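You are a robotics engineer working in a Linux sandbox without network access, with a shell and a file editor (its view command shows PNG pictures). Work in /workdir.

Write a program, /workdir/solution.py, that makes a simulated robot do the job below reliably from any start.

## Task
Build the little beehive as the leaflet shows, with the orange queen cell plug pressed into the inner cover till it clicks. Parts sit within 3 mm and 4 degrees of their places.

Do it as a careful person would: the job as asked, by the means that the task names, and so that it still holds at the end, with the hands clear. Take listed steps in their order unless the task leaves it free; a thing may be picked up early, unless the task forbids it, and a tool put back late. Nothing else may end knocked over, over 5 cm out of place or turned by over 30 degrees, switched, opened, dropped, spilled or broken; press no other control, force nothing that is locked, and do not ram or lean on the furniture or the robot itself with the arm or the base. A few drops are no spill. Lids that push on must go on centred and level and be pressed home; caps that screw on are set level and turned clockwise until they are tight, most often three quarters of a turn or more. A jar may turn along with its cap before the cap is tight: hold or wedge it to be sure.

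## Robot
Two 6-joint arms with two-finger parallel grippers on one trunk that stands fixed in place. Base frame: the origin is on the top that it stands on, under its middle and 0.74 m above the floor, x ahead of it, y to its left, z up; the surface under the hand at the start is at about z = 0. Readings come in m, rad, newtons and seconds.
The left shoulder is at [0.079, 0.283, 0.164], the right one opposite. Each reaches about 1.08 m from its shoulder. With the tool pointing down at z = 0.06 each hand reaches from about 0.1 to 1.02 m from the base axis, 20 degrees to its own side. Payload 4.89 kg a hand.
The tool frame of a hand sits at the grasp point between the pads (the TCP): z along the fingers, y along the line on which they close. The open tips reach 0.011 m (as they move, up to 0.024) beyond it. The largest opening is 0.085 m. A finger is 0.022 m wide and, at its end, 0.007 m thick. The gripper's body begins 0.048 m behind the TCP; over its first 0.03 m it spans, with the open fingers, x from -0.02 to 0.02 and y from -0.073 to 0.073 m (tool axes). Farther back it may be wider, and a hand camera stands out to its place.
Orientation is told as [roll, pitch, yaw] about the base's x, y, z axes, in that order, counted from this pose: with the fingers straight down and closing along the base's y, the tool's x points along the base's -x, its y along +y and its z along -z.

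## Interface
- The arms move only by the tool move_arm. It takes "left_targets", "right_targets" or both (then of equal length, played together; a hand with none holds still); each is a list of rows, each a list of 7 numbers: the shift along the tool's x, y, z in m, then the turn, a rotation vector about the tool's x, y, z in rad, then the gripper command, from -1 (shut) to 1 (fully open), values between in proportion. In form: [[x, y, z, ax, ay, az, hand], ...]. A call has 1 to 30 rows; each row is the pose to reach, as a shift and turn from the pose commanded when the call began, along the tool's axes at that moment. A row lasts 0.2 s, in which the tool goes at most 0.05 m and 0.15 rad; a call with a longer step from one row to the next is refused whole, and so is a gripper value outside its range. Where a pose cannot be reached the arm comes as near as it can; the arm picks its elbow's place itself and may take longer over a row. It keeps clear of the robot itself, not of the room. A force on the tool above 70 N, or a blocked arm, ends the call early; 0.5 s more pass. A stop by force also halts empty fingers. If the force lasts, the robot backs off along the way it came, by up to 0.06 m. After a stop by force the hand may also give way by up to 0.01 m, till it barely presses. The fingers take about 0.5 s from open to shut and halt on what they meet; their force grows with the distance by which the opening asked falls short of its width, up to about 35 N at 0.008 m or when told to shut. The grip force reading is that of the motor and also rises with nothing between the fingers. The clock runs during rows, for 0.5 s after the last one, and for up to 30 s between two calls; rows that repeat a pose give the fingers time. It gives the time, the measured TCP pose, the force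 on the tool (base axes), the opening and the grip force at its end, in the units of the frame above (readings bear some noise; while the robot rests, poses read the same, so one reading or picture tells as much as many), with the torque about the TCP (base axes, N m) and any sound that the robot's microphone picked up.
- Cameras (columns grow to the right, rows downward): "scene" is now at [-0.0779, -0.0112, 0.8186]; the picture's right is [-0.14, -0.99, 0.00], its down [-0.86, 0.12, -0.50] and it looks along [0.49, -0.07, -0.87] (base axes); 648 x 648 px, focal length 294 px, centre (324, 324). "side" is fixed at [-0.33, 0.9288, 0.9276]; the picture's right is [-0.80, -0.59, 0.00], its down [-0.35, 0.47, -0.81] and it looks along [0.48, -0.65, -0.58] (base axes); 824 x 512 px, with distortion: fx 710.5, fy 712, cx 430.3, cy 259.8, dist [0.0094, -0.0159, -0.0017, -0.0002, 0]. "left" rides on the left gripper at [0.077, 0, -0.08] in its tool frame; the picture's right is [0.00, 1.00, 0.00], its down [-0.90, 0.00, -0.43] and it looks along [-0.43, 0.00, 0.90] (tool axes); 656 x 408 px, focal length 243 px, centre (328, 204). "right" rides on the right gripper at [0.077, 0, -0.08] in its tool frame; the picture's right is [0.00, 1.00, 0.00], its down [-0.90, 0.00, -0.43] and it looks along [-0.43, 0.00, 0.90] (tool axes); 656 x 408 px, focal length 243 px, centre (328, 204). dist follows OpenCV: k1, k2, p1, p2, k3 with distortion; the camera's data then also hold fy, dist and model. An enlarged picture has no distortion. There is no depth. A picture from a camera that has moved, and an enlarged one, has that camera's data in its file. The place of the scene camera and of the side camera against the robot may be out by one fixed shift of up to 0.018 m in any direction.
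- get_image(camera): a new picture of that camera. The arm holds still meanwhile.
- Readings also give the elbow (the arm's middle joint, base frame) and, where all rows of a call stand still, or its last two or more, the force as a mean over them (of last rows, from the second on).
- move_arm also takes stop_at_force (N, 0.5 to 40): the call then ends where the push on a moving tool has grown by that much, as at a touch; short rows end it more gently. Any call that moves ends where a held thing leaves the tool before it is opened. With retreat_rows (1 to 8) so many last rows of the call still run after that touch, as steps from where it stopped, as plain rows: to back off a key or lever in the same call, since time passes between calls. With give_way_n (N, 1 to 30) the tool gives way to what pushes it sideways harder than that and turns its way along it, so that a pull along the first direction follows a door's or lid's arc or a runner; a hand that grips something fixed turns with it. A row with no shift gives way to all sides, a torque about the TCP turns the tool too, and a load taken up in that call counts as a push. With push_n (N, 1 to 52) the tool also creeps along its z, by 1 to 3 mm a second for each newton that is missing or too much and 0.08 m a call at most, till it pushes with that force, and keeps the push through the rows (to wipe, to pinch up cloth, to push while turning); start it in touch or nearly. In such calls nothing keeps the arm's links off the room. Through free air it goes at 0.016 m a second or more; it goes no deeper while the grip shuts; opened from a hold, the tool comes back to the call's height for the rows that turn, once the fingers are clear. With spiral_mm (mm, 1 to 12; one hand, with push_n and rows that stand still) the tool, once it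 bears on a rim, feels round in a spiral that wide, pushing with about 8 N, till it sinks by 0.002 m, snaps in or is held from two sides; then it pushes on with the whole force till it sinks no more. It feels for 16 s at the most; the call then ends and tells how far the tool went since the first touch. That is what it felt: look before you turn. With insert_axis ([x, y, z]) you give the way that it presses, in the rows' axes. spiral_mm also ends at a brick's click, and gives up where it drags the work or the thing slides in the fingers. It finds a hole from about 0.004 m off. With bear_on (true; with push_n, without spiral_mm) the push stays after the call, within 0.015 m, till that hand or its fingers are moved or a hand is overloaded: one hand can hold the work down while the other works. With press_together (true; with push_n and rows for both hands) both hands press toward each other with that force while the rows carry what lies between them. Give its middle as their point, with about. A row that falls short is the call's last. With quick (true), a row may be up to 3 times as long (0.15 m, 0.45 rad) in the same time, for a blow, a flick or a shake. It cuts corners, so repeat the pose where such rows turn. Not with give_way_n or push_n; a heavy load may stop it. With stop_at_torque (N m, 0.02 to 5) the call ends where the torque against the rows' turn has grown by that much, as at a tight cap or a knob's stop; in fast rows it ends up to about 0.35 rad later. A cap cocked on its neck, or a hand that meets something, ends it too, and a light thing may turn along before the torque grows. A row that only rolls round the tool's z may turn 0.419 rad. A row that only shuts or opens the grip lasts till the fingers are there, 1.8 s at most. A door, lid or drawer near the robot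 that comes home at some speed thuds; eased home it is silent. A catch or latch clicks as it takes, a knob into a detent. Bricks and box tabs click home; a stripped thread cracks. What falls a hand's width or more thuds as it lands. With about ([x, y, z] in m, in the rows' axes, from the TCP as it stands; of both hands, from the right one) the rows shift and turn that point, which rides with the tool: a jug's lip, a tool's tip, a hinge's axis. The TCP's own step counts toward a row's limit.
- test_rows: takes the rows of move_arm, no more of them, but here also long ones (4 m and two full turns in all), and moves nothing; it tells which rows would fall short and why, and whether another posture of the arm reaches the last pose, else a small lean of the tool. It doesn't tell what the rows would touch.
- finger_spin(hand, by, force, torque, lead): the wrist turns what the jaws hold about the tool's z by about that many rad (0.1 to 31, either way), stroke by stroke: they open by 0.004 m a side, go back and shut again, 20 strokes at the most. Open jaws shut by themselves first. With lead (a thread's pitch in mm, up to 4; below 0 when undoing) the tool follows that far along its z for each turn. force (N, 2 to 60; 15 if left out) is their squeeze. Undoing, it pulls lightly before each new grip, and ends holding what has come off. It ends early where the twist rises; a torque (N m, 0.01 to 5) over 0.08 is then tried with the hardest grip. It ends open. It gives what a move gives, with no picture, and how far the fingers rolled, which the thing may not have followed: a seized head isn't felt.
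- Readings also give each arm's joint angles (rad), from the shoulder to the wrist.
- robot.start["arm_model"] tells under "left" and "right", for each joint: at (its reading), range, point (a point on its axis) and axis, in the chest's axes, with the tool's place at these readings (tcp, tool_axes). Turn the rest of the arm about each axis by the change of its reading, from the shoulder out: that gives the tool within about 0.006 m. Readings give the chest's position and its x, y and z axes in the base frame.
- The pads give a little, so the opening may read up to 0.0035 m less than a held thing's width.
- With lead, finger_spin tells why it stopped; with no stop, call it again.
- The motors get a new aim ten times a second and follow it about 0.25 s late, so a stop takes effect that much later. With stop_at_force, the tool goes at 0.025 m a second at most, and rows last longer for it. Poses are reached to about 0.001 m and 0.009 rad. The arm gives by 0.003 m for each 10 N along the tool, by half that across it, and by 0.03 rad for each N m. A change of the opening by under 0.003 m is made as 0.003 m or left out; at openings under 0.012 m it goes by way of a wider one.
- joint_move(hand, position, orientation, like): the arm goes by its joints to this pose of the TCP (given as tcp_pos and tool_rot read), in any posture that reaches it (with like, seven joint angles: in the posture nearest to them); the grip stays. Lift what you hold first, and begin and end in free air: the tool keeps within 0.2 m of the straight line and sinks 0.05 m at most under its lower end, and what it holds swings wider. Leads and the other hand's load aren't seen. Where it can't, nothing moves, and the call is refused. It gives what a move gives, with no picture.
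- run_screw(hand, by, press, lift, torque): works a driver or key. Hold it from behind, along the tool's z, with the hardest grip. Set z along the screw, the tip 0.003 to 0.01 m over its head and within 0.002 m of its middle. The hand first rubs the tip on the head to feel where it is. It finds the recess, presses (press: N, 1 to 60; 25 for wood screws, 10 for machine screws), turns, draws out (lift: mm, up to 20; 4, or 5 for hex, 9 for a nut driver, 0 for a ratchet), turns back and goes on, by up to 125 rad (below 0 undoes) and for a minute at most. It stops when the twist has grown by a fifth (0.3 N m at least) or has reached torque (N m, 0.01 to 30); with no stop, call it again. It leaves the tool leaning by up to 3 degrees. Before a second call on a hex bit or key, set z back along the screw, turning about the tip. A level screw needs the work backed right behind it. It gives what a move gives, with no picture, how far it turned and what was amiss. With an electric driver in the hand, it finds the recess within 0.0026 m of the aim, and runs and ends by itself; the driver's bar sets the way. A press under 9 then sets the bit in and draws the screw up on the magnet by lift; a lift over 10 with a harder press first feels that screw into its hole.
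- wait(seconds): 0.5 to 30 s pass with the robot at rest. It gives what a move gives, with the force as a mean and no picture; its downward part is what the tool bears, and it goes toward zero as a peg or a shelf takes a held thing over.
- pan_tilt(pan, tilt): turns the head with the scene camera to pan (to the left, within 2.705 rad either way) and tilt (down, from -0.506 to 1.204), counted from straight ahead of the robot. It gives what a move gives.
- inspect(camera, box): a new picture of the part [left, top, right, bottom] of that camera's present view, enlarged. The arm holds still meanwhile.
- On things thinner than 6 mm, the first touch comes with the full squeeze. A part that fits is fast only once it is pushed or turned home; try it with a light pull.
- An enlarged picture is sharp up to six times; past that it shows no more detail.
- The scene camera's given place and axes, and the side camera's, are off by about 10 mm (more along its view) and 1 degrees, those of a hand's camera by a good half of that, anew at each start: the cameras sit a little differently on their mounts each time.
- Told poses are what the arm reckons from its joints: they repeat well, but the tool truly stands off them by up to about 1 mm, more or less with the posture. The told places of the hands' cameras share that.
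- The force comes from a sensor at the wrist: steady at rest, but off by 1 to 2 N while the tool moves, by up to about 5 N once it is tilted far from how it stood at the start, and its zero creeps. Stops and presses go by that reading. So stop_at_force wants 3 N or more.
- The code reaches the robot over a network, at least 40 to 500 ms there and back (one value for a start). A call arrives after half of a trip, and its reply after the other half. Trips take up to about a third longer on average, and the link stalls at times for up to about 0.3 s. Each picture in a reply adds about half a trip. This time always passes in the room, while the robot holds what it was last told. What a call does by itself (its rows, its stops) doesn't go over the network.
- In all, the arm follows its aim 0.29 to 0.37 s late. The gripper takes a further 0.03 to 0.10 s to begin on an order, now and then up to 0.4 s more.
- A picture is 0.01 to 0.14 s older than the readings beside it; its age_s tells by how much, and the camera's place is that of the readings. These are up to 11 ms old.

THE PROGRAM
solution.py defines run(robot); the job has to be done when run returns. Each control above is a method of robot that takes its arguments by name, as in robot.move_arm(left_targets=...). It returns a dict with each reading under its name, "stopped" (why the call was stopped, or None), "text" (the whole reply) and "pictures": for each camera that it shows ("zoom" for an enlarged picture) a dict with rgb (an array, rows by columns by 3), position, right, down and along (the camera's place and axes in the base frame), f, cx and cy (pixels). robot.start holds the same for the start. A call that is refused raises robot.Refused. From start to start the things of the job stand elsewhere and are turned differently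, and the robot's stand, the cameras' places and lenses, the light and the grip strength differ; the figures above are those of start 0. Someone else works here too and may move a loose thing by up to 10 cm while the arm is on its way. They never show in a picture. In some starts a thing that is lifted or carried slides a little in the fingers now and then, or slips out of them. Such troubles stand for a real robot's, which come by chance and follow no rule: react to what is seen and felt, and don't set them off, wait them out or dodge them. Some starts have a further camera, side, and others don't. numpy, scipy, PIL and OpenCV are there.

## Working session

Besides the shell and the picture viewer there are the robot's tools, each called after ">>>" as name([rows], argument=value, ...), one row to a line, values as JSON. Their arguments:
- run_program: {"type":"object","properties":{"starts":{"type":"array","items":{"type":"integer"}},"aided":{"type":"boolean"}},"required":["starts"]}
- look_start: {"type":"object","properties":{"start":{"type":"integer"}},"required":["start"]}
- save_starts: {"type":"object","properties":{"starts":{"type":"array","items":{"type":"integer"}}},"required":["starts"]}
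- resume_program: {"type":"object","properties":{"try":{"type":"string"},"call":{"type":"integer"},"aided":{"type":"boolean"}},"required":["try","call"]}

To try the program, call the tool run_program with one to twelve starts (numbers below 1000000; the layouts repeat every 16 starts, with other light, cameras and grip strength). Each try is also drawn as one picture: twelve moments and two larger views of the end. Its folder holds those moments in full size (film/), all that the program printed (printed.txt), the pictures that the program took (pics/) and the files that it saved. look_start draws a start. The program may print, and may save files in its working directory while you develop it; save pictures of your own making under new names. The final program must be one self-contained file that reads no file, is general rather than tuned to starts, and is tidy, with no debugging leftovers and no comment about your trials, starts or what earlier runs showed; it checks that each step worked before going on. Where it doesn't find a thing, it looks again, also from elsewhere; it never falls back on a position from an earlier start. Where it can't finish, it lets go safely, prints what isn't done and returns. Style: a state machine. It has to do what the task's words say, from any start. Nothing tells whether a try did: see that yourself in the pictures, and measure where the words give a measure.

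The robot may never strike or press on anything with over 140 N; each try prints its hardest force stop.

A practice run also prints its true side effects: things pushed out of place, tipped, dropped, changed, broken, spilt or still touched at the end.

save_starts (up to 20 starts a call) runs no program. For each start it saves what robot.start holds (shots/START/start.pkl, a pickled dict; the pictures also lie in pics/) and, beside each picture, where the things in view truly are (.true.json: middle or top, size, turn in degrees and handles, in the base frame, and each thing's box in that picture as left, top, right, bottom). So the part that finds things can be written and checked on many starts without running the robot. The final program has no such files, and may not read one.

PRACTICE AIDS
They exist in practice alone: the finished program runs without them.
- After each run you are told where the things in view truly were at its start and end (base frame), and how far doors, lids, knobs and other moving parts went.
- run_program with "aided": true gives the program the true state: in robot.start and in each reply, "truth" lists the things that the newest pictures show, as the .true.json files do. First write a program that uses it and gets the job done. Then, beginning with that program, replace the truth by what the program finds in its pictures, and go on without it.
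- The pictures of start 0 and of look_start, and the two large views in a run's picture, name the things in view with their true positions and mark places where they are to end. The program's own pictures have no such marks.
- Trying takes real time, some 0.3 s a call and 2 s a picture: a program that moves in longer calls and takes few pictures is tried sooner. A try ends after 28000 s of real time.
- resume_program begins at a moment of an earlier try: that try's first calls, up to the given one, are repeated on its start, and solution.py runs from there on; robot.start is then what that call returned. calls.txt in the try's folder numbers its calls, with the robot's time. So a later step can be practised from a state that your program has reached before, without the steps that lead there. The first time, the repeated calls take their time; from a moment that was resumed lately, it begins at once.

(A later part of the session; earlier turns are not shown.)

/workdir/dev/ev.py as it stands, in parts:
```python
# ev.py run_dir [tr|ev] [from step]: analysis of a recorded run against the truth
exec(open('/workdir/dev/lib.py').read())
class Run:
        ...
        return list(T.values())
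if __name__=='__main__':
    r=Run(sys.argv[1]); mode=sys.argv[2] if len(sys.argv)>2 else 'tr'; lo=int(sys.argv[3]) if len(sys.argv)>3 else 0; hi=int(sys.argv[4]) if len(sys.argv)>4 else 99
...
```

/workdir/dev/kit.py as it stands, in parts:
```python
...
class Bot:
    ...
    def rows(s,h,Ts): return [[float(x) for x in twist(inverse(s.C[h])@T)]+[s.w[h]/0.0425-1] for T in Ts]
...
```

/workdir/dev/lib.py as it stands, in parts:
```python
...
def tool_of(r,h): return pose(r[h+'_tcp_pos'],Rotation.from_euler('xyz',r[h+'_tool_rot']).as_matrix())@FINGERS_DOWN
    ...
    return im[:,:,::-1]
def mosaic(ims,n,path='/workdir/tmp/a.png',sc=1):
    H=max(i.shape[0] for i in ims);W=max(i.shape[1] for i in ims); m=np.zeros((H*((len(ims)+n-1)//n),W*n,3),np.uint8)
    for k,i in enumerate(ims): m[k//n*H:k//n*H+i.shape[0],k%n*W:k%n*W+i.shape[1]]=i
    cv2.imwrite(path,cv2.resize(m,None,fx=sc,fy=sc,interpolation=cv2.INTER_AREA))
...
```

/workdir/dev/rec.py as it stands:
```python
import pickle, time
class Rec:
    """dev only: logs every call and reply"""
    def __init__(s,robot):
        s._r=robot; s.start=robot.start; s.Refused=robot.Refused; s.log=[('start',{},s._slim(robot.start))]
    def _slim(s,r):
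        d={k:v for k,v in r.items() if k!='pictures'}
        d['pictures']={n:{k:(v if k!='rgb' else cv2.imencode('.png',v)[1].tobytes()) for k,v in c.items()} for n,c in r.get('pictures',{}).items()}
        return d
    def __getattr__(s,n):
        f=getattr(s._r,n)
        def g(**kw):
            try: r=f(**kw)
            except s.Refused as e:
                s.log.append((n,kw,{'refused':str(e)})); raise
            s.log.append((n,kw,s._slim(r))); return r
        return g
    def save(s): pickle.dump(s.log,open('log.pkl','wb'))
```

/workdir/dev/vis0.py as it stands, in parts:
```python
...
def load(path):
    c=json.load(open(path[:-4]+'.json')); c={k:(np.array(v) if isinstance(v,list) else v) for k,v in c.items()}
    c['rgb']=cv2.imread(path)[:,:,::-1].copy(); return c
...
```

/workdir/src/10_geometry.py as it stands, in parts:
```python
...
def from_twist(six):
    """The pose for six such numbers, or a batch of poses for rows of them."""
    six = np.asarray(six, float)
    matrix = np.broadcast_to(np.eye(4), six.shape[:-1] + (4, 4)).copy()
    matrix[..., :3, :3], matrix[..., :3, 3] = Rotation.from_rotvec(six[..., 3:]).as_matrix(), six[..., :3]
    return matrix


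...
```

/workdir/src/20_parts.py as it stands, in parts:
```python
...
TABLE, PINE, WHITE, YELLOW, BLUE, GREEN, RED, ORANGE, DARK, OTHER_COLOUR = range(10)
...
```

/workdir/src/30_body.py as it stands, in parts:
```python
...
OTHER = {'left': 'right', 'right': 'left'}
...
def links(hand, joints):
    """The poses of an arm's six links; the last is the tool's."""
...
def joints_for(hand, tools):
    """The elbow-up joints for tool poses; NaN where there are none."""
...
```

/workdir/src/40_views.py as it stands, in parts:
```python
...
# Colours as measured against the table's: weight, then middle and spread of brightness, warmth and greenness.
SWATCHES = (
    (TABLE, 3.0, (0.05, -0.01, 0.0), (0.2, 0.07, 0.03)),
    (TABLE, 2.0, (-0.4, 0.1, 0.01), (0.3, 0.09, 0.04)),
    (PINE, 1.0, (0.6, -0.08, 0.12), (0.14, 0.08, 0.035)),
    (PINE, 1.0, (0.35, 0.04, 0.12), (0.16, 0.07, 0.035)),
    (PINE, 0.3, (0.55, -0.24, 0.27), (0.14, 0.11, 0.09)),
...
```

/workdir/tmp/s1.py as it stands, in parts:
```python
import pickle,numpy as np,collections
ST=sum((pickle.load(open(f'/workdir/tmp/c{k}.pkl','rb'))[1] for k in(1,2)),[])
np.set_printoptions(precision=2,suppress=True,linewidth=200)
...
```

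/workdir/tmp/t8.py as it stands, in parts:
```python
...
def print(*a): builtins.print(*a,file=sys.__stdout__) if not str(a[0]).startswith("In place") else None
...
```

```bash
cd /workdir; export OMP_NUM_THREADS=1; cat > tmp/s2.py <<'EOF'
exec(open('/workdir/dev/lib.py').read())
D=[pickle.load(open(f'/workdir/tmp/c{k}.pkl','rb'))[0] for k in(1,2)]
S={k:np.vstack([d[k] for d in D if k in d]) for k in set(D[0])|set(D[1])}
names='TABLE PINE WHITE YELLOW BLUE GREEN RED ORANGE DARK OTHER'.split()
def verd(x,SW):
    ch=np.zeros((10,len(x)))
    for c,w,m,s in SW: ch[c]+=w/np.prod(s)*(1+(((x-m)/s)**2).sum(1)/12)**-7.5
    ch/=ch.sum(0); return 1.2*ch-.2-.6*ch[TABLE],ch
def report(SW):
    for k in sorted(S):
        if k[0]==9: continue
        v,ch=verd(S[k],SW); print(f'{names[k[0]]:7}{k[1]:15}{len(S[k]):6} verdict {v[k[0]].mean():.2f}',ch.mean(1))
if __name__=='__main__':
    report(SWATCHES)
    im=np.full((1000,1500,3),255,np.uint8); cols=[(40,70,110),(120,190,220),(180,180,180),(0,220,255),(255,80,0),(0,160,0),(0,0,200),(0,120,255),(0,0,0),(255,0,255)]
    rng=np.random.default_rng(0)
    for c in range(9):
        x=np.vstack([S[k] for k in S if k[0]==c]); x=x[rng.permutation(len(x))[:2500]]
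        for b,w,g in x:
            cv2.circle(im,(int(430+w*240),int(560-g*400)),1,cols[c],-1)
            if c in(0,1,2,7,8): cv2.circle(im,(int(1100+w*280),int(400-b*280)),1,cols[c],-1)
    cv2.imwrite('/workdir/tmp/a.png',im)
EOF
python tmp/s2.py
```

```text
TABLE  table           12000 verdict 0.31 [0.86 0.04 0.05 0.01 0.   0.   0.01 0.   0.02 0.01]
PINE   cover           25932 verdict 0.91 [0.02 0.93 0.04 0.   0.   0.   0.   0.   0.   0.  ]
PINE   floor           22054 verdict 0.81 [0.08 0.89 0.   0.01 0.   0.   0.   0.01 0.01 0.01]
PINE   frame           36538 verdict 0.70 [0.08 0.79 0.06 0.04 0.   0.   0.   0.01 0.01 0.02]
WHITE  leaflet          1295 verdict 0.67 [0.04 0.1  0.74 0.02 0.01 0.   0.05 0.01 0.01 0.02]
WHITE  vent board      19256 verdict 0.75 [0.08 0.03 0.83 0.   0.02 0.   0.   0.   0.01 0.02]
YELLOW entrance board  19861 verdict 0.91 [0.01 0.03 0.01 0.93 0.   0.   0.   0.   0.   0.02]
YELLOW floor            1053 verdict 0.94 [0.   0.03 0.   0.95 0.   0.   0.   0.   0.   0.02]
YELLOW frame           14475 verdict 0.89 [0.   0.05 0.   0.91 0.   0.   0.   0.01 0.   0.03]
BLUE   side board      30583 verdict 0.87 [0.01 0.   0.01 0.   0.89 0.   0.   0.   0.02 0.06]
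GREEN  feeder          14968 verdict 0.86 [0.   0.02 0.02 0.   0.   0.89 0.   0.   0.   0.06]
RED    roof            16460 verdict 0.95 [0.   0.   0.   0.   0.   0.   0.96 0.   0.01 0.03]
ORANGE plug            20127 verdict 0.54 [0.06 0.02 0.   0.12 0.   0.   0.01 0.65 0.07 0.06]
DARK   cover             841 verdict -0.15 [0.48 0.08 0.05 0.   0.   0.   0.   0.02 0.28 0.07]
DARK   roof              752 verdict 0.16 [0.15 0.   0.03 0.   0.   0.   0.29 0.01 0.37 0.13]
```

View /workdir/tmp/a.png

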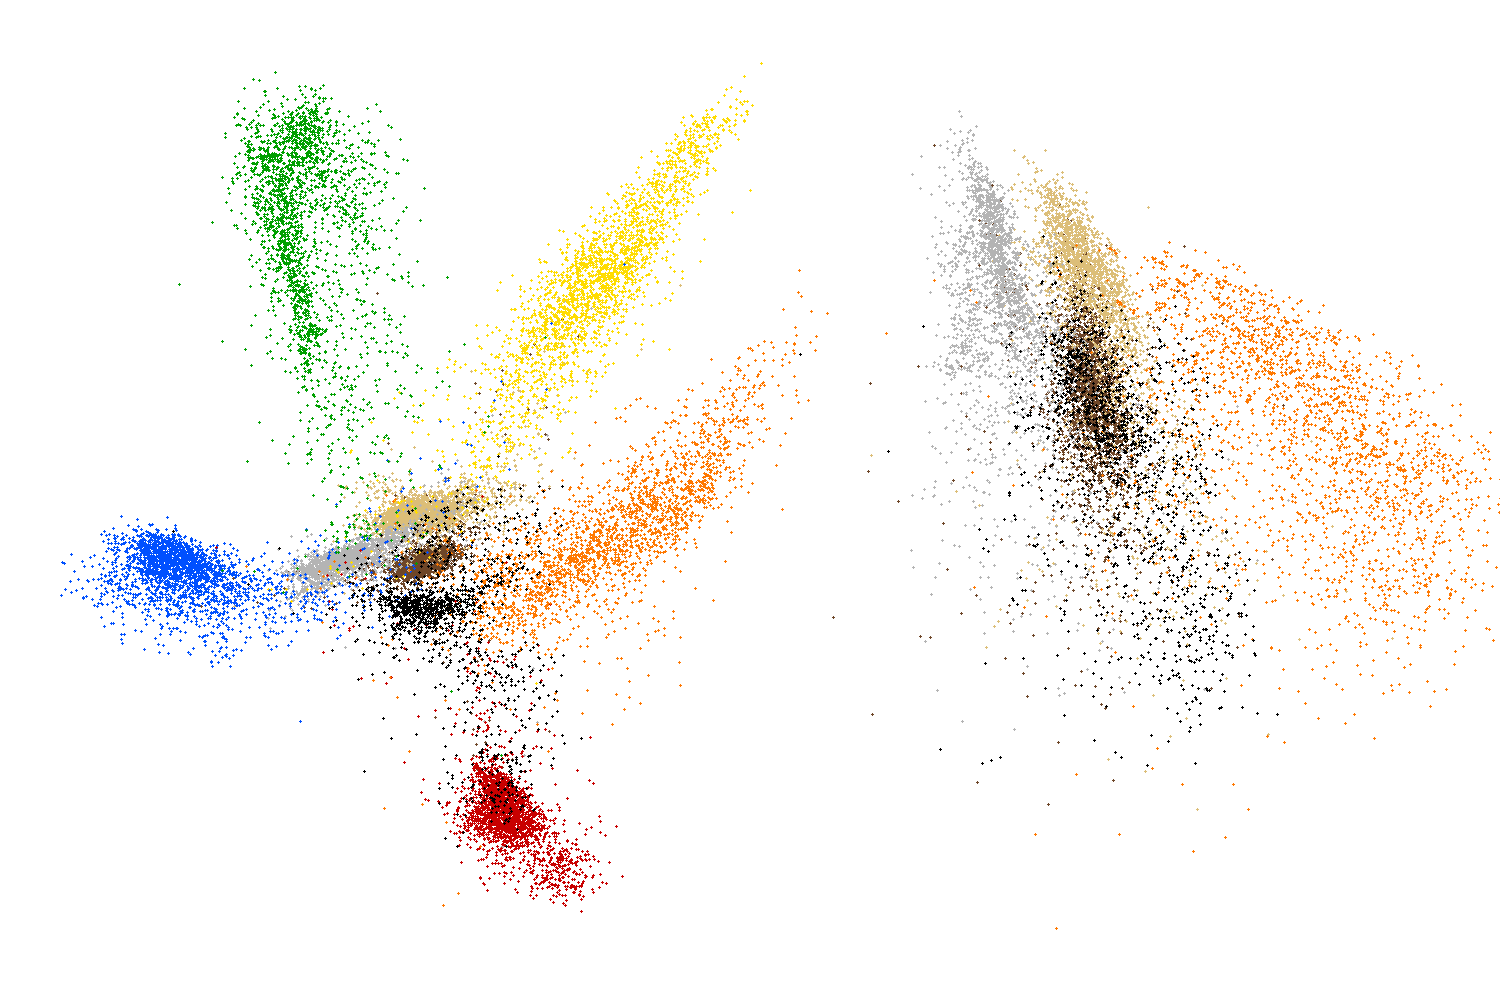

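```bash
cd /workdir; export OMP_NUM_THREADS=1; cat > tmp/s3.py <<'EOF'
exec(open('/workdir/tmp/s2.py').read().split("if __name__")[0])
K={0:(2,5),1:(4,3),2:(3,1.7),3:(3,2),4:(2,1),5:(2,1),6:(1,1),7:(4,1)}; rng=np.random.default_rng(0); SW=[]
for c,(n,W) in K.items():
    x=np.vstack([S[k][rng.permutation(len(S[k]))[:6000]] for k in S if k[0]==c and k[1]!='leaflet']).astype(float)
    if c in(3,4,5,6,7): x=x[np.hypot(x[:,1],2*x[:,2])>0.3]
    if c==0: x=x[(abs(x[:,1])<.3)&(abs(x[:,2])<.09)]
    ax=np.linalg.svd((x-x.mean(0))*(.4,1,2),full_matrices=False)[2][0]*(.4,1,2); o=np.argsort(x@ax); m=np.array([x[p].mean(0) for p in np.array_split(o,n)]); s=np.tile(x.std(0),(n,1))*.7; w=np.ones(n)/n
    for it in range(60):
        d=(((x[:,None]-m)/s)**2).sum(2); p=w/s.prod(1)*(1+d/12)**-7.5; bg=0.05/(1*.6*.5)*0.3; r=p/(p.sum(1,keepdims=True)+bg); u=r*15/(12+d)
        m=(u.T@x)/u.sum(0)[:,None]; s=np.sqrt(np.einsum('ik,ikj->kj',u,(x[:,None]-m)**2)/r.sum(0)[:,None]); s=np.maximum(s,(.12,.045,.022)); w=r.sum(0)/r.sum(); w=0.7*w+0.3/n
    for k in np.argsort(-m[:,0]): SW.append((c,round(W*w[k],1),tuple(float(v) for v in m[k].round(2)),tuple(float(v) for v in (s[k]*1.2).round(2))))
SW.append((9,1.0,(-0.5,-0.2,0.0),(1.0,0.6,0.5))); SW.append((9,0.6,(-0.8,0.1,-0.1),(0.5,0.18,0.1)))
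report(SW)
txt='SWATCHES = (\n'+''.join(f"    ({(names[c] if c<9 else 'OTHER_COLOUR')}, {float(w)}, {m}, {s}),\n".replace('-0.0,','0.0,').replace('-0.0)','0.0)') for c,w,m,s in SW)+')\n'; print(txt); open('/workdir/tmp/sw.txt','w').write(txt)
EOF
python tmp/s3.py
```

```text
TABLE  table           12000 verdict 0.31 [0.85 0.05 0.04 0.01 0.01 0.   0.   0.   0.   0.03]
PINE   cover           25932 verdict 0.94 [0.02 0.96 0.02 0.   0.   0.   0.   0.   0.   0.  ]
PINE   floor           22054 verdict 0.85 [0.06 0.91 0.01 0.01 0.   0.   0.   0.   0.   0.02]
PINE   frame           36538 verdict 0.76 [0.05 0.83 0.04 0.04 0.   0.   0.   0.   0.   0.03]
WHITE  leaflet          1295 verdict 0.63 [0.05 0.12 0.71 0.01 0.01 0.   0.04 0.01 0.   0.03]
WHITE  vent board      19256 verdict 0.73 [0.09 0.04 0.82 0.   0.01 0.   0.   0.   0.   0.02]
YELLOW entrance board  19861 verdict 0.92 [0.   0.03 0.01 0.93 0.   0.   0.   0.   0.   0.02]
YELLOW floor            1053 verdict 0.93 [0.   0.01 0.   0.94 0.   0.   0.   0.   0.   0.05]
YELLOW frame           14475 verdict 0.90 [0.   0.04 0.   0.91 0.   0.   0.   0.   0.   0.04]
BLUE   side board      30583 verdict 0.88 [0.01 0.01 0.03 0.   0.9  0.   0.   0.   0.   0.05]
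GREEN  feeder          14968 verdict 0.86 [0.   0.01 0.02 0.01 0.   0.89 0.   0.   0.   0.07]
RED    roof            16460 verdict 0.91 [0.   0.   0.   0.   0.   0.   0.93 0.   0.   0.07]
ORANGE plug            20127 verdict 0.79 [0.02 0.03 0.01 0.01 0.   0.   0.   0.83 0.   0.1 ]
DARK   cover             841 verdict -0.45 [0.41 0.12 0.03 0.   0.01 0.   0.   0.04 0.   0.38]
DARK   roof              752 verdict -0.30 [0.17 0.   0.01 0.   0.02 0.   0.22 0.04 0.   0.54]
SWATCHES = (
    (TABLE, 2.8, (0.06, -0.06, -0.01), (0.21, 0.06, 0.03)),
    (TABLE, 2.2, (-0.09, 0.02, 0.01), (0.24, 0.06, 0.03)),
    (PINE, 0.8, (0.58, -0.15, 0.11), (0.14, 0.06, 0.03)),
    (PINE, 0.9, (0.47, -0.05, 0.12), (0.14, 0.05, 0.03)),
    (PINE, 0.7, (0.28, 0.06, 0.12), (0.14, 0.05, 0.03)),
    (PINE, 0.6, (-0.19, 0.15, 0.13), (0.33, 0.17, 0.06)),
    (WHITE, 0.7, (0.5, -0.36, 0.0), (0.19, 0.05, 0.03)),
    (WHITE, 0.5, (0.34, -0.48, -0.04), (0.39, 0.06, 0.03)),
    (WHITE, 0.5, (0.03, -0.19, 0.03), (0.34, 0.13, 0.04)),
    (YELLOW, 0.7, (-0.01, 0.44, 0.51), (0.5, 0.17, 0.14)),
    (YELLOW, 0.5, (-0.18, 1.01, 0.95), (0.24, 0.13, 0.11)),
    (YELLOW, 0.8, (-0.2, 0.73, 0.71), (0.31, 0.12, 0.08)),
    (BLUE, 0.5, (-0.12, -1.08, 0.0), (0.33, 0.12, 0.04)),
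    (BLUE, 0.5, (-0.44, -0.93, -0.08), (0.37, 0.28, 0.06)),
    (GREEN, 0.5, (0.16, -0.53, 0.67), (0.27, 0.15, 0.24)),
    (GREEN, 0.5, (-0.46, -0.52, 0.98), (0.27, 0.16, 0.12)),
    (RED, 1.0, (-0.1, 0.32, -0.63), (0.29, 0.1, 0.07)),
    (ORANGE, 0.2, (0.14, 0.62, 0.04), (0.18, 0.12, 0.08)),
    (ORANGE, 0.2, (0.05, 0.41, -0.09), (0.38, 0.15, 0.08)),
    (ORANGE, 0.3, (-0.3, 0.89, 0.09), (0.33, 0.14, 0.11)),
    (ORANGE, 0.2, (-0.35, 1.18, 0.28), (0.27, 0.16, 0.13)),
    (OTHER_COLOUR, 1.0, (-0.5, -0.2, 0.0), (1.0, 0.6, 0.5)),
    (OTHER_COLOUR, 0.6, (-0.8, 0.1, -0.1), (0.5, 0.18, 0.1)),
)
```

```bash
cd /workdir; export OMP_NUM_THREADS=1; python - <<'EOF'
exec(open('/workdir/dev/ev.py').read().split("if __name__")[0])
r=Run('runs/012_start109')
for i,h in((91,'right'),(97,'right'),(98,'right'),(146,'left'),(147,'left')):
    d=r.L[i][2]; q=np.delete(d[h+'_joint angles'],2); print(i,q,d[h+'_elbow'],d['stopped'],[np.round(T[0,:3,3],3).tolist() for T in links(h,q)])
print(r.L[147][2]['text'][-600:])
i=147;h='left'; T0=tool_of(r.L[146][2],h); rows=np.array(r.L[i][1][h+'_targets']); print(joints_for(h,T0@from_twist(rows[:,:6])))
r=Run('runs/012_start98'); x=[x for x in r.TR if '!!' in x[5]]; print(x); i=x[0][3]; h='left'
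print(r.L[i][2]['text'][-500:]); j=max(k for k in range(i) if 'left_tcp_pos' in r.L[k][2]); T0=tool_of(r.L[j][2],h); rows=np.array(r.L[i][1][h+'_targets']); print(joints_for(h,T0@from_twist(rows[:,:6])),r.L[i][2]['left_joint angles'])
EOF
ls runs/012_start109/film
```

```text
91 [ 1.25 -0.5   2.34  1.77  2.31 -0.02] [-0.0121, -0.6119, 0.536] None [[0.06, -0.42, 0.164], [0.06, -0.42, 0.164], [-0.005, -0.614, 0.536], [0.115, -0.256, 0.434], [0.02, -0.118, 0.427], [0.172, -0.182, 0.249]]
97 [ 1.36 -0.83  2.25  1.19  1.88  0.83] [-0.0121, -0.7253, 0.4522] stopped in row 9 (right hand): the arm was blocked (forearm on something outside); the commanded pose is now the measured one [[0.06, -0.42, 0.164], [0.06, -0.42, 0.164], [-0.005, -0.726, 0.452], [0.076, -0.347, 0.508], [-0.035, -0.224, 0.485], [0.026, -0.292, 0.261]]
98 [ 1.36 -0.83  2.25  1.19  1.88  0.83] [-0.0121, -0.7251, 0.4511] None [[0.06, -0.42, 0.164], [0.06, -0.42, 0.164], [-0.006, -0.726, 0.451], [0.076, -0.347, 0.508], [-0.035, -0.224, 0.485], [0.026, -0.292, 0.261]]
146 [ 0.83 -0.25  2.4   2.78  2.55 -1.99] [-0.0159, 0.492, 0.5761] None [[0.06, 0.42, 0.164], [0.06, 0.42, 0.164], [-0.011, 0.497, 0.576], [0.211, 0.256, 0.36], [0.167, 0.106, 0.418], [0.368, 0.184, 0.309]]
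147 [ 0.38 -0.34  1.92  1.81  1.96 -0.77] [-0.075, 0.4669, 0.5642] None [[0.06, 0.42, 0.164], [0.06, 0.42, 0.164], [-0.072, 0.473, 0.564], [0.291, 0.327, 0.564], [0.332, 0.166, 0.587], [0.415, 0.231, 0.369]]
eft_elbow: [-0.075, 0.4669, 0.5642]
right_tcp_pos: [0.3305, -0.2023, 0.2212]
right_tool_rot: [-0.19, -0.619, -0.297]
right_contact_force: [0.5, -0.4, 2.4]
right_ft_torque: [0.2, 0.2, 0.0]
right_width: 0.0851
right_finger_force: 0.0
right_joint angles: [0.698, -0.34, 0.0, 2.356, 2.204, 2.192, 0.995]
right_elbow: [-0.0529, -0.5061, 0.565]
left joints allow a turn about the tool's z of: [2.269, -3.84]
chest position: [-0.0, 0.0001, 0.1639]
chest axes: [[1.0, 0.0, 0.0], [0.0, 1.0, 0.0], [0.0, 0.0, 1.0]]
head pan, tilt: [-0.11, 1.094]
hardest press of base, trunk or arm so far: 39 N
stops so far: 1
[[ 0.8  -0.25  2.37  2.71  2.51 -1.9 ]
 [ 0.76 -0.26  2.33  2.64  2.46 -1.81]
 [ 0.73 -0.27  2.3   2.57  2.42 -1.73]
 [ 0.7  -0.27  2.26  2.5   2.38 -1.64]
 [ 0.67 -0.28  2.23  2.44  2.34 -1.55]
 [ 0.64 -0.29  2.19  2.37  2.29 -1.47]
 [ 0.61 -0.29  2.16  2.3   2.25 -1.38]
 [ 0.57 -0.3   2.12  2.23  2.21 -1.3 ]
 [ 0.54 -0.31  2.09  2.16  2.17 -1.21]
 [ 0.51 -0.31  2.05  2.09  2.12 -1.12]
 [ 0.48 -0.32  2.02  2.02  2.08 -1.04]
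 [ 0.45 -0.33  1.98  1.96  2.04 -0.95]
 [ 0.42 -0.33  1.95  1.89  2.   -0.86]
 [ 0.38 -0.34  1.91  1.82  1.95 -0.78]]
[('get_bearings', 0, 1, 79, 56.6, '!! the left hand did not get where it was sent')]
tcp_pos: [0.0834, -0.3298, 0.2483]
right_tool_rot: [-0.398, -0.234, -1.096]
right_contact_force: [2.0, -0.8, 0.3]
right_ft_torque: [0.15, 0.25, -0.15]
right_width: 0.0853
right_finger_force: 0.0
right_joint angles: [0.391, -0.897, 0.0, 2.278, 0.99, 1.819, 1.583]
right_elbow: [-0.2502, -0.5399, 0.429]
left joints allow a turn about the tool's z of: [0.0, -2.269]
chest position: [0.0001, -0.0001, 0.1641]
chest axes: [[1.0, 0.0, 0.0], [0.0, 1.0, 0.0], [0.0, 0.0, 1.0]]
head pan, tilt: [-0.127, 1.03]
[[ 0.58 -1.    2.37  1.36  1.88 -0.48]
 [ 0.56 -1.    2.36  1.33  1.89 -0.62]
 [ 0.54 -1.01  2.35  1.29  1.89 -0.76]
 [ 0.52 -1.01  2.34  1.26  1.9  -0.89]
 [ 0.5  -1.02  2.34  1.23  1.9  -1.03]
 [ 0.48 -1.02  2.33  1.19  1.91 -1.17]
 [ 0.46 -1.03  2.32  1.16  1.91 -1.3 ]
 [ 0.44 -1.03  2.31  1.13  1.92 -1.44]
 [ 0.42 -1.04  2.3   1.09  1.92 -1.58]
 [ 0.41 -1.04  2.3   1.06  1.93 -1.71]
 [ 0.39 -1.05  2.29  1.02  1.93 -1.85]
 [ 0.39 -1.05  2.29  1.02  1.93 -1.85]] [0.471, -1.03, 0.0, 2.327, 1.183, 1.908, -1.216]
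00_0s.png
01_31s.png
02_71s.png
03_166s.png
04_259s.png
05_368s.png
06_508s.png
07_722s.png
08_947s.png
09_1179s.png
10_1390s.png
11_1557s.png
```

View /workdir/runs/012_start109/film.png

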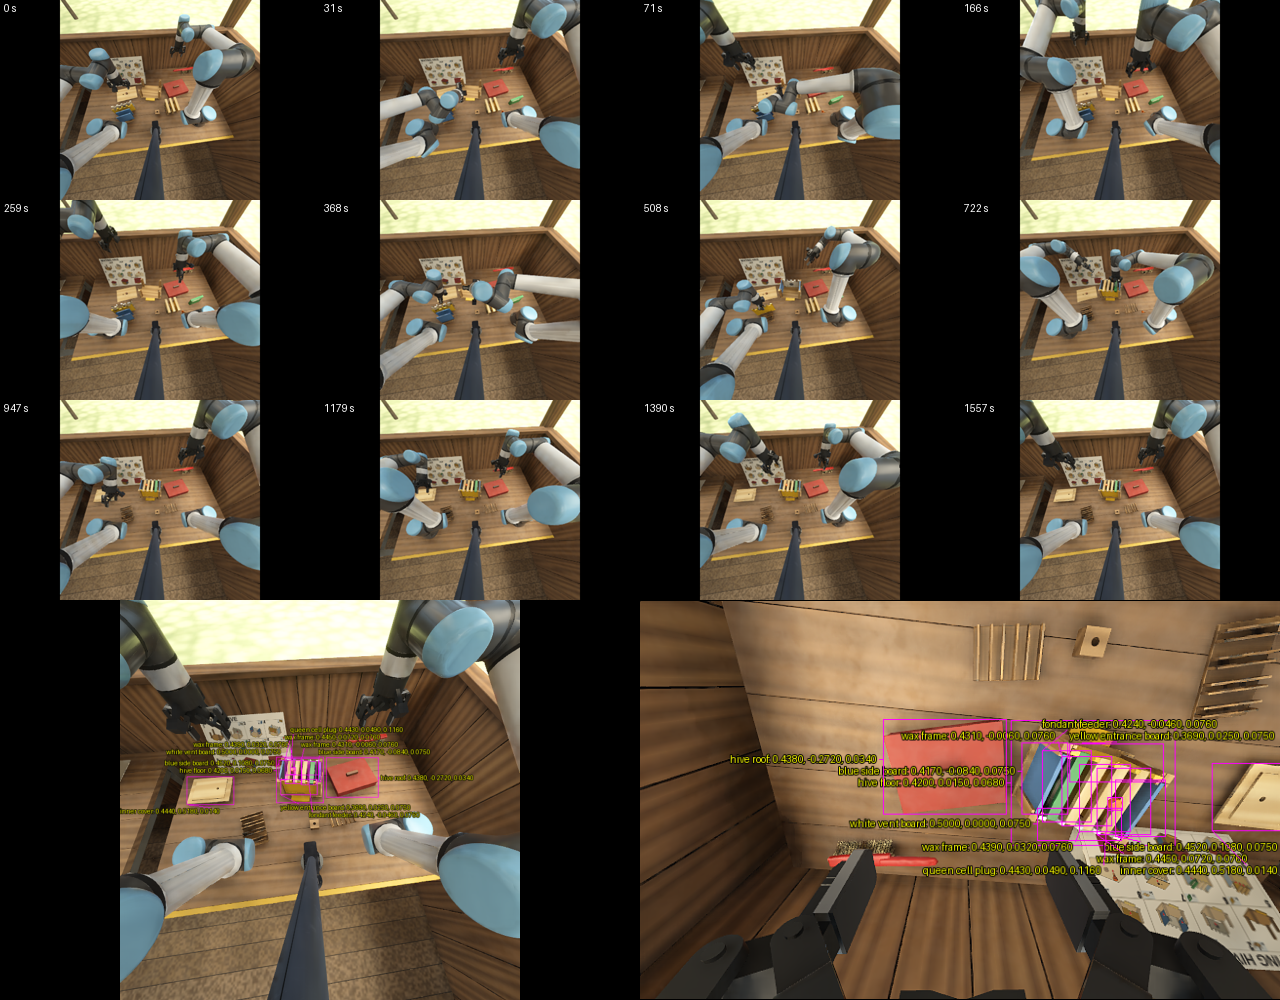

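```bash
cd /workdir && wc -l src/* && cat build.sh && cat src/10_geometry* src/20_parts*
```

```text
   223 src/10_geometry.py
   146 src/20_parts.py
   133 src/30_body.py
   191 src/40_views.py
   234 src/45_search.py
   138 src/50_room.py
   129 src/55_arms.py
   104 src/60_eyes.py
   194 src/65_survey.py
   226 src/70_grips.py
   326 src/80_job.py
  2044 total
#!/bin/bash
# build.sh [dev [hook.py]] : joins src/* into solution.py
cd /workdir
if [ "$1" = dev ]; then cat src/*.py dev/rec.py $2 dev/trace.py | sed "s/^        print(f'In place.*/        pass/" > solution.py; else cat src/*.py > solution.py; fi
python -m py_compile solution.py && wc -l solution.py
import collections
import functools
import itertools
import math

import cv2
import numpy as np
from scipy.optimize import least_squares
from scipy.sparse.csgraph import dijkstra
from scipy.spatial import ConvexHull
from scipy.spatial.transform import Rotation

MM = 0.001
DEG = math.pi / 180
UP = np.array([0.0, 0.0, 1.0])


# ---------------------------------------------------------------- rigid poses (4 x 4 matrices)

def pose(position=(0, 0, 0), rotation=None):
    matrix = np.eye(4)
    matrix[:3, 3] = position
    if rotation is not None:
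        matrix[:3, :3] = rotation
    return matrix


def shift(x=0.0, y=0.0, z=0.0):
    return pose((x, y, z))


def turn(x=0.0, y=0.0, z=0.0):
    """The pose that turns by the rotation vector (x, y, z)."""
    return pose(rotation=Rotation.from_rotvec([x, y, z]).as_matrix())


def turns(axis, angles):
    """A batch of poses that turn about one coordinate axis."""
    i, j = (axis + 1) % 3, (axis + 2) % 3
    matrices = np.tile(np.eye(4), (len(angles), 1, 1))
    matrices[:, i, i] = matrices[:, j, j] = np.cos(angles)
    matrices[:, j, i] = np.sin(angles)
    matrices[:, i, j] = -np.sin(angles)
    return matrices


def inverse(matrix):
    return pose(-matrix[:3, :3].T @ matrix[:3, 3], matrix[:3, :3].T)


def apply(matrix, points):
    return np.asarray(points) @ matrix[:3, :3].T + matrix[:3, 3]


def twist(matrix):
    """Shift and rotation vector of a pose, as six numbers."""
    return np.r_[matrix[:3, 3], Rotation.from_matrix(matrix[:3, :3]).as_rotvec()]


def between(start, end, stride, swing=0.13):
    """Poses in even steps on the straight way from one pose to another, without the first."""
    six = twist(inverse(start) @ end)
    count = max(1, math.ceil(np.linalg.norm(six[:3]) / stride), math.ceil(np.linalg.norm(six[3:]) / swing))
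    return start @ from_twist(np.arange(1, count + 1)[:, None] / count * six)


def from_twist(six):
    """The pose for six such numbers, or a batch of poses for rows of them."""
    six = np.asarray(six, float)
    matrix = np.broadcast_to(np.eye(4), six.shape[:-1] + (4, 4)).copy()
    matrix[..., :3, :3], matrix[..., :3, 3] = Rotation.from_rotvec(six[..., 3:]).as_matrix(), six[..., :3]
    return matrix


def apart(first, second):
    """Distance and angle between two poses."""
    six = twist(inverse(first) @ second)
    return float(np.linalg.norm(six[:3])), float(np.linalg.norm(six[3:]))


def yaw_of(matrix):
    return math.atan2(matrix[1, 0], matrix[0, 0])


def wrap(angle):
    return (angle + math.pi) % (2 * math.pi) - math.pi


def unit(vectors):
    vectors = np.asarray(vectors, float)
    return vectors / np.maximum(np.linalg.norm(vectors, axis=-1, keepdims=True), 1e-12)


# ---------------------------------------------------------------- shapes made of convex pieces

def box_distance(points, low, high):
    """How far points lie outside a box along the axes (negative inside)."""
    beyond = np.maximum(low - points, points - high)
    return np.linalg.norm(np.maximum(beyond, 0), axis=-1) + np.minimum(beyond.max(axis=-1), 0)


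class Piece:
    """A convex solid of one colour, given by its corners in mm."""

    def __init__(self, colour, corners):
        self.colour = colour
        self.corners = np.unique(np.round(np.asarray(corners, float), 4), axis=0) * MM
        self.hull = ConvexHull(self.corners)
        self.planes = np.unique(np.round(self.hull.equations, 6), axis=0)
        self.low, self.high = self.corners.min(axis=0), self.corners.max(axis=0)

    def placed(self, where):
        return Piece(self.colour, apply(where, self.corners) / MM)

    def creases(self):
        """Each edge as its two ends and the normals of the two faces that meet there."""
        hull = self.hull
        for i, (triangle, neighbours) in enumerate(zip(hull.simplices, hull.neighbors)):
            for k, j in enumerate(neighbours):
                if j > i and hull.equations[i, :3] @ hull.equations[j, :3] < 0.9999:
                    start, end = self.corners[np.delete(triangle, k)]
                    yield start, end, hull.equations[i, :3], hull.equations[j, :3]

    def depth(self, points):
        """How far points lie outside the piece (negative inside); a lower bound near corners."""
        return (points @ self.planes[:, :3].T + self.planes[:, 3]).max(axis=-1)

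    def hides(self, eye, points, margin):
        at_eye = self.planes[:, :3] @ eye + self.planes[:, 3] - margin
        at_point = points @ self.planes[:, :3].T + self.planes[:, 3] - margin
        with np.errstate(divide='ignore', invalid='ignore'):
            crossing = at_eye / (at_eye - at_point)
        missed = ((at_eye > 0) & (at_point > 0)).any(axis=1)
        enter = np.where((at_eye > 0) & (at_point <= 0), crossing, 0).max(axis=1)
        leave = np.where((at_eye <= 0) & (at_point > 0), crossing, 1).min(axis=1)
        return ~missed & (enter < leave)


def block(colour, xs, ys, zs, bevel_x=(0, 0), bevel_y=(0, 0), bevel_z=0):
    """A box whose upper edges may be bevelled."""
    corners = list(itertools.product(xs, ys, (zs[0], zs[1] - bevel_z)))
    top_xs = (xs[0] + np.sign(xs[1] - xs[0]) * bevel_x[0], xs[1] - np.sign(xs[1] - xs[0]) * bevel_x[1])
    top_ys = (ys[0] + np.sign(ys[1] - ys[0]) * bevel_y[0], ys[1] - np.sign(ys[1] - ys[0]) * bevel_y[1])
    return Piece(colour, corners + list(itertools.product(top_xs, top_ys, zs[1:])))


def round_piece(colour, profile, x=0.0):
    """An upright solid of revolution from (radius, height) pairs."""
    angles = np.arange(32) * math.pi / 16
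    return Piece(colour, [(x + r * math.cos(a), r * math.sin(a), z) for r, z in profile for a in angles])


class Shape:
    """A rigid thing: its pieces, points along its edges and points on its faces."""

    def __init__(self, pieces, spacing=2.5):
        self.pieces = pieces
        self.corners = np.vstack([piece.corners for piece in pieces])
        self.low, self.high = self.corners.min(axis=0), self.corners.max(axis=0)
        self.lows, self.highs = np.array([(piece.low, piece.high) for piece in pieces]).transpose(1, 0, 2)
        self.slanted = np.array([piece.hull.volume < 0.97 * np.prod(piece.high - piece.low) for piece in pieces])
        self.middle = (self.low + self.high) / 2
        self.box = block(None, *np.c_[self.low, self.high] / MM)
        self.radius = float(np.linalg.norm(self.high - self.middle))
        self._sample_edges(spacing * MM)
        self._sample_faces(2 * spacing * MM)

    def depth(self, points):
        return np.min([piece.depth(points) for piece in self.pieces], axis=0)

    def gaps(self, points, radii, near):
        """How far balls stay from the shape; a lower bound for those that are not near it."""
        gaps = box_distance(points, self.low, self.high) - radii
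        close = gaps < near
        if close.any():
            points, radii = points[close], radii[close]
            each = box_distance(points, self.lows[:, None], self.highs[:, None]) - radii
            for k in np.flatnonzero(self.slanted & (each.min(axis=1) < near)):
                each[k] = np.maximum(each[k], self.pieces[k].depth(points) - radii)
            gaps[close] = each.min(axis=0)
        return gaps

    def _sample_edges(self, spacing):
        rows = []
        for piece in self.pieces:
            for start, end, first, second in piece.creases():
                length = np.linalg.norm(end - start)
                count = max(1, round(length / spacing))
                for part in (np.arange(count) + 0.5) / count:
                    rows.append(np.r_[start + part * (end - start), (end - start) / length, first, second, length / count])
        rows = np.array(rows)
        points, first, second = rows[:, :3], rows[:, 6:9], rows[:, 9:12]
        bare = ((self.depth(points + 0.2 * MM * first - 0.1 * MM * second) > 0)
                & (self.depth(points + 0.2 * MM * second - 0.1 * MM * first) > 0))
        rows = np.random.default_rng(0).permutation(rows[bare])
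        self.edge_points, self.edge_tangents, self.edge_lengths = rows[:, :3], rows[:, 3:6], rows[:, 12]
        self.edge_normals = rows[:, 6:12].reshape(-1, 2, 3)
        self.edge_sharp = np.einsum('ij,ij->i', rows[:, 6:9], rows[:, 9:12]) < 0.8

    def _sample_faces(self, spacing):
        random = np.random.default_rng(0)
        self.face_area = spacing ** 2
        points, normals, colours = [], [], []
        for piece in self.pieces:
            triangles = piece.corners[piece.hull.simplices]
            areas = np.linalg.norm(np.cross(triangles[:, 1] - triangles[:, 0],
                                            triangles[:, 2] - triangles[:, 0]), axis=1) / 2
            count = math.ceil(areas.sum() / self.face_area)
            chosen = np.searchsorted(np.cumsum(areas), (np.arange(count) + 0.5) / count * areas.sum())
            points.append(np.einsum('ij,ijk->ik', random.dirichlet(np.ones(3), count), triangles[chosen]))
            normals.append(piece.hull.equations[chosen, :3])
            colours += [piece.colour] * count
        points, normals = np.vstack(points), np.vstack(normals)
        bare = random.permutation(np.flatnonzero(self.depth(points + 0.2 * MM * normals) > 0))
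        self.face_points, self.face_normals = points[bare], normals[bare]
        self.face_colours = np.array(colours)[bare]

    def hides(self, eye, points, margin):
        """Which points the shape, grown by the margin, hides from the eye; all in the shape's frame."""
        hidden = self.box.hides(eye, points, margin)
        if hidden.any():
            hidden[hidden] = np.any([piece.hides(eye, points[hidden], margin) for piece in self.pieces], axis=0)
        return hidden


# ---------------------------------------------------------------- the kit, in mm
# The hive's frame: origin under the middle of the floor, x to the right and y to the back for
# someone who faces the landing board. Each part's origin lies under its middle.

TABLE, PINE, WHITE, YELLOW, BLUE, GREEN, RED, ORANGE, DARK, OTHER_COLOUR = range(10)
FLOOR_TOP, POST_TOP = 14, 136
BOARD_HEIGHT, NOTCH_FLOOR = 122, 100
NOTCHES = (-60, -20, 20, 60)
FRAME_HEIGHT, BAR_BOTTOM = 100, 88
COVER_TOP, KNOB_TOP, HOLE_X = 12, 28, -38
ROOF_TOP, HANDLE_TOP = 46, 68
PLUG_NECK, PLUG_TOP = 30, 42


def floor_shape():
    pieces = [block(PINE, (-115, 115), (-85, 85), (0, FLOOR_TOP)), block(YELLOW, (-50, 50), (-115, -85), (0, 10))]
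    for sx, sy in itertools.product((-1, 1), repeat=2):
        for xs, ys, bevel_x, bevel_y in (((91, 109), (61, 79), (2, 0), (2, 0)),
                                         ((85, 91), (71.8, 79), (0, 0), (2, 0)),
                                         ((101.8, 109), (55, 61), (2, 0), (0, 0)),
                                         ((85, 92.2), (55, 62.2), (0, 2), (0, 2))):
            pieces.append(block(PINE, np.multiply(xs, sx), np.multiply(ys, sy), (FLOOR_TOP, POST_TOP), bevel_x, bevel_y, 5))
    return Shape(pieces)


def toothed_board_shape(colour, entrance):
    pieces = [block(colour, (-90, 90), (-4, 4), (10 * entrance, NOTCH_FLOOR))]
    pieces += [block(colour, (21 * side, 90 * side), (-4, 4), (0, 10)) for side in (-1, 1) if entrance]
    limits = [-90] + [x + side * 12 for x in NOTCHES for side in (-1, 1)] + [90]
    for left, right in zip(limits[::2], limits[1::2]):
        bevels = (3 * (left > -90), 3 * (right < 90))
        pieces.append(block(colour, (left, right), (-4, 4), (NOTCH_FLOOR, BOARD_HEIGHT), bevels, bevel_z=6))
    return Shape(pieces)


def frame_shape():
    return Shape([block(PINE, (-11, 11), (-71, 71), (BAR_BOTTOM, FRAME_HEIGHT)),
                  block(PINE, (-8, 8), (-59, 59), (0, 8)),
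                  block(YELLOW, (-2, 2), (-53, 53), (8, BAR_BOTTOM))]
                 + [block(PINE, (-8, 8), (53 * side, 59 * side), (8, BAR_BOTTOM)) for side in (-1, 1)])


def feeder_shape():
    return Shape([block(GREEN, (-11, 11), (-71, 71), (BAR_BOTTOM, FRAME_HEIGHT)),
                  block(GREEN, (-15, 15), (-58, 58), (0, 78))]
                 + [block(GREEN, (-6, 6), (49 * side, 57 * side), (78, BAR_BOTTOM)) for side in (-1, 1)])


def cover_shape():
    return Shape([block(PINE, (-83.5, 83.5), (-61.5, 61.5), (0, 6)),
                  block(PINE, (-109, 109), (-79, 79), (6, COVER_TOP)),
                  round_piece(DARK, ((11, COVER_TOP), (11, KNOB_TOP - 2), (9, KNOB_TOP))),
                  round_piece(DARK, ((6.5, COVER_TOP), (6.5, COVER_TOP + 0.25)), HOLE_X)])


def roof_shape():
    return Shape([block(RED, (-121, 121), (-91, 91), (40, ROOF_TOP)), block(DARK, (-35, 35), (-9, 9), (ROOF_TOP, HANDLE_TOP))]
                 + [block(RED, (-119, 119), (83 * side, 89 * side), (0, 40)) for side in (-1, 1)]
                 + [block(RED, (113 * side, 119 * side), (-83, 83), (0, 40)) for side in (-1, 1)])


def plug_shape():
    return Shape([round_piece(ORANGE, ((11, PLUG_NECK), (11, PLUG_TOP - 1), (10, PLUG_TOP))),
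                  round_piece(ORANGE, ((5.5, 18), (6, 19), (6, PLUG_NECK))),
                  round_piece(OTHER_COLOUR, ((1.5, 0), (4.2, 4), (4.2, 18)))], spacing=1.0)


def leaflet_shape():
    return Shape([Piece(WHITE, [(x, y + back, z) for x in (-210, 210) for y, z in ((-96, 0), (56, 263)) for back in (0, 3)]),
                  Piece(OTHER_COLOUR, [(x, y, z) for x in (-205, 205) for y, z in ((-92, 0), (96, 0), (20, 193))])], spacing=6)


SHAPES = {
    'floor': floor_shape(),
    'vent board': toothed_board_shape(WHITE, entrance=False),
    'side board': Shape([block(BLUE, (-59.5, 59.5), (-4, 4), (0, BOARD_HEIGHT))]),
    'entrance board': toothed_board_shape(YELLOW, entrance=True),
    'frame': frame_shape(),
    'feeder': feeder_shape(),
    'cover': cover_shape(),
    'plug': plug_shape(),
    'roof': roof_shape(),
    'leaflet': leaflet_shape(),
    'board rack': Shape([block(OTHER_COLOUR, (-55, 55), (-86, 86), (0, 26))], spacing=20),
    'frame rack': Shape([block(OTHER_COLOUR, (-66, 66), (-45, 45), (0, 22))], spacing=20),
}
# For each kind: the colour that gives it away, and the height at which it stands when upright.
MARKS = {'floor': (PINE, 0), 'vent board': (WHITE, 8), 'side board': (BLUE, 8), 'entrance board': (YELLOW, 8),
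         'frame': (PINE, 8), 'feeder': (GREEN, 0), 'cover': (PINE, 0), 'plug': (ORANGE, 0), 'roof': (RED, 0),
         'leaflet': (WHITE, 0)}
ALWAYS_LEVEL = ('floor', 'leaflet')


class Thing:
    """A thing of some kind and where it is believed to be."""

    def __init__(self, kind, where, shape=None):
        self.kind, self.where, self.shape = kind, where, shape or SHAPES[kind]

    def at(self, where):
        return Thing(self.kind, where, self.shape)

    @property
    def middle(self):
        return apply(self.where, self.shape.middle)

    @property
    def corners(self):
        return apply(self.where, self.shape.box.corners)

    @property
    def bottom(self):
        return apply(self.where, self.shape.corners)[:, 2].min()


class Step:
    """A step of the leaflet: a part, its place in the hive, and the turns about its upright that look the same."""

    def __init__(self, name, kind, x, y, z, yaw=0, symmetry=2):
        self.name, self.kind, self.seat = name, kind, shift(x * MM, y * MM, z * MM) @ turn(z=yaw * DEG)
        self.variants = self.seat @ turns(2, np.arange(symmetry) * 2 * math.pi / symmetry)


FRAME_SEAT, COVER_SEAT, ROOF_SEAT = FLOOR_TOP + NOTCH_FLOOR - BAR_BOTTOM, POST_TOP - 6, 120
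STEPS = (
    Step('white vent board', 'vent board', 0, 67, FLOOR_TOP),
    Step('left blue side board', 'side board', -97, 0, FLOOR_TOP, yaw=90),
    Step('right blue side board', 'side board', 97, 0, FLOOR_TOP, yaw=90),
    Step('yellow entrance board', 'entrance board', 0, -67, FLOOR_TOP),
    Step('first wax frame', 'frame', NOTCHES[0], 0, FRAME_SEAT),
    Step('second wax frame', 'frame', NOTCHES[1], 0, FRAME_SEAT),
    Step('third wax frame', 'frame', NOTCHES[2], 0, FRAME_SEAT),
    Step('fondant feeder', 'feeder', NOTCHES[3], 0, FRAME_SEAT),
    Step('inner cover', 'cover', 0, 0, COVER_SEAT, symmetry=1),
    Step('queen cell plug', 'plug', HOLE_X, 0, COVER_SEAT + COVER_TOP - PLUG_NECK, symmetry=24),
    Step('roof', 'roof', 0, 0, ROOF_SEAT),
)


def hive_shape(steps):
    """The floor with the parts of these steps in their places, without those that the cover hides."""
    covered = any(step.kind == 'cover' for step in steps)
    return Shape(SHAPES['floor'].pieces + [piece.placed(step.seat) for step in steps for piece in SHAPES[step.kind].pieces
                                           if not (covered and step.kind in ('frame', 'feeder'))])
```

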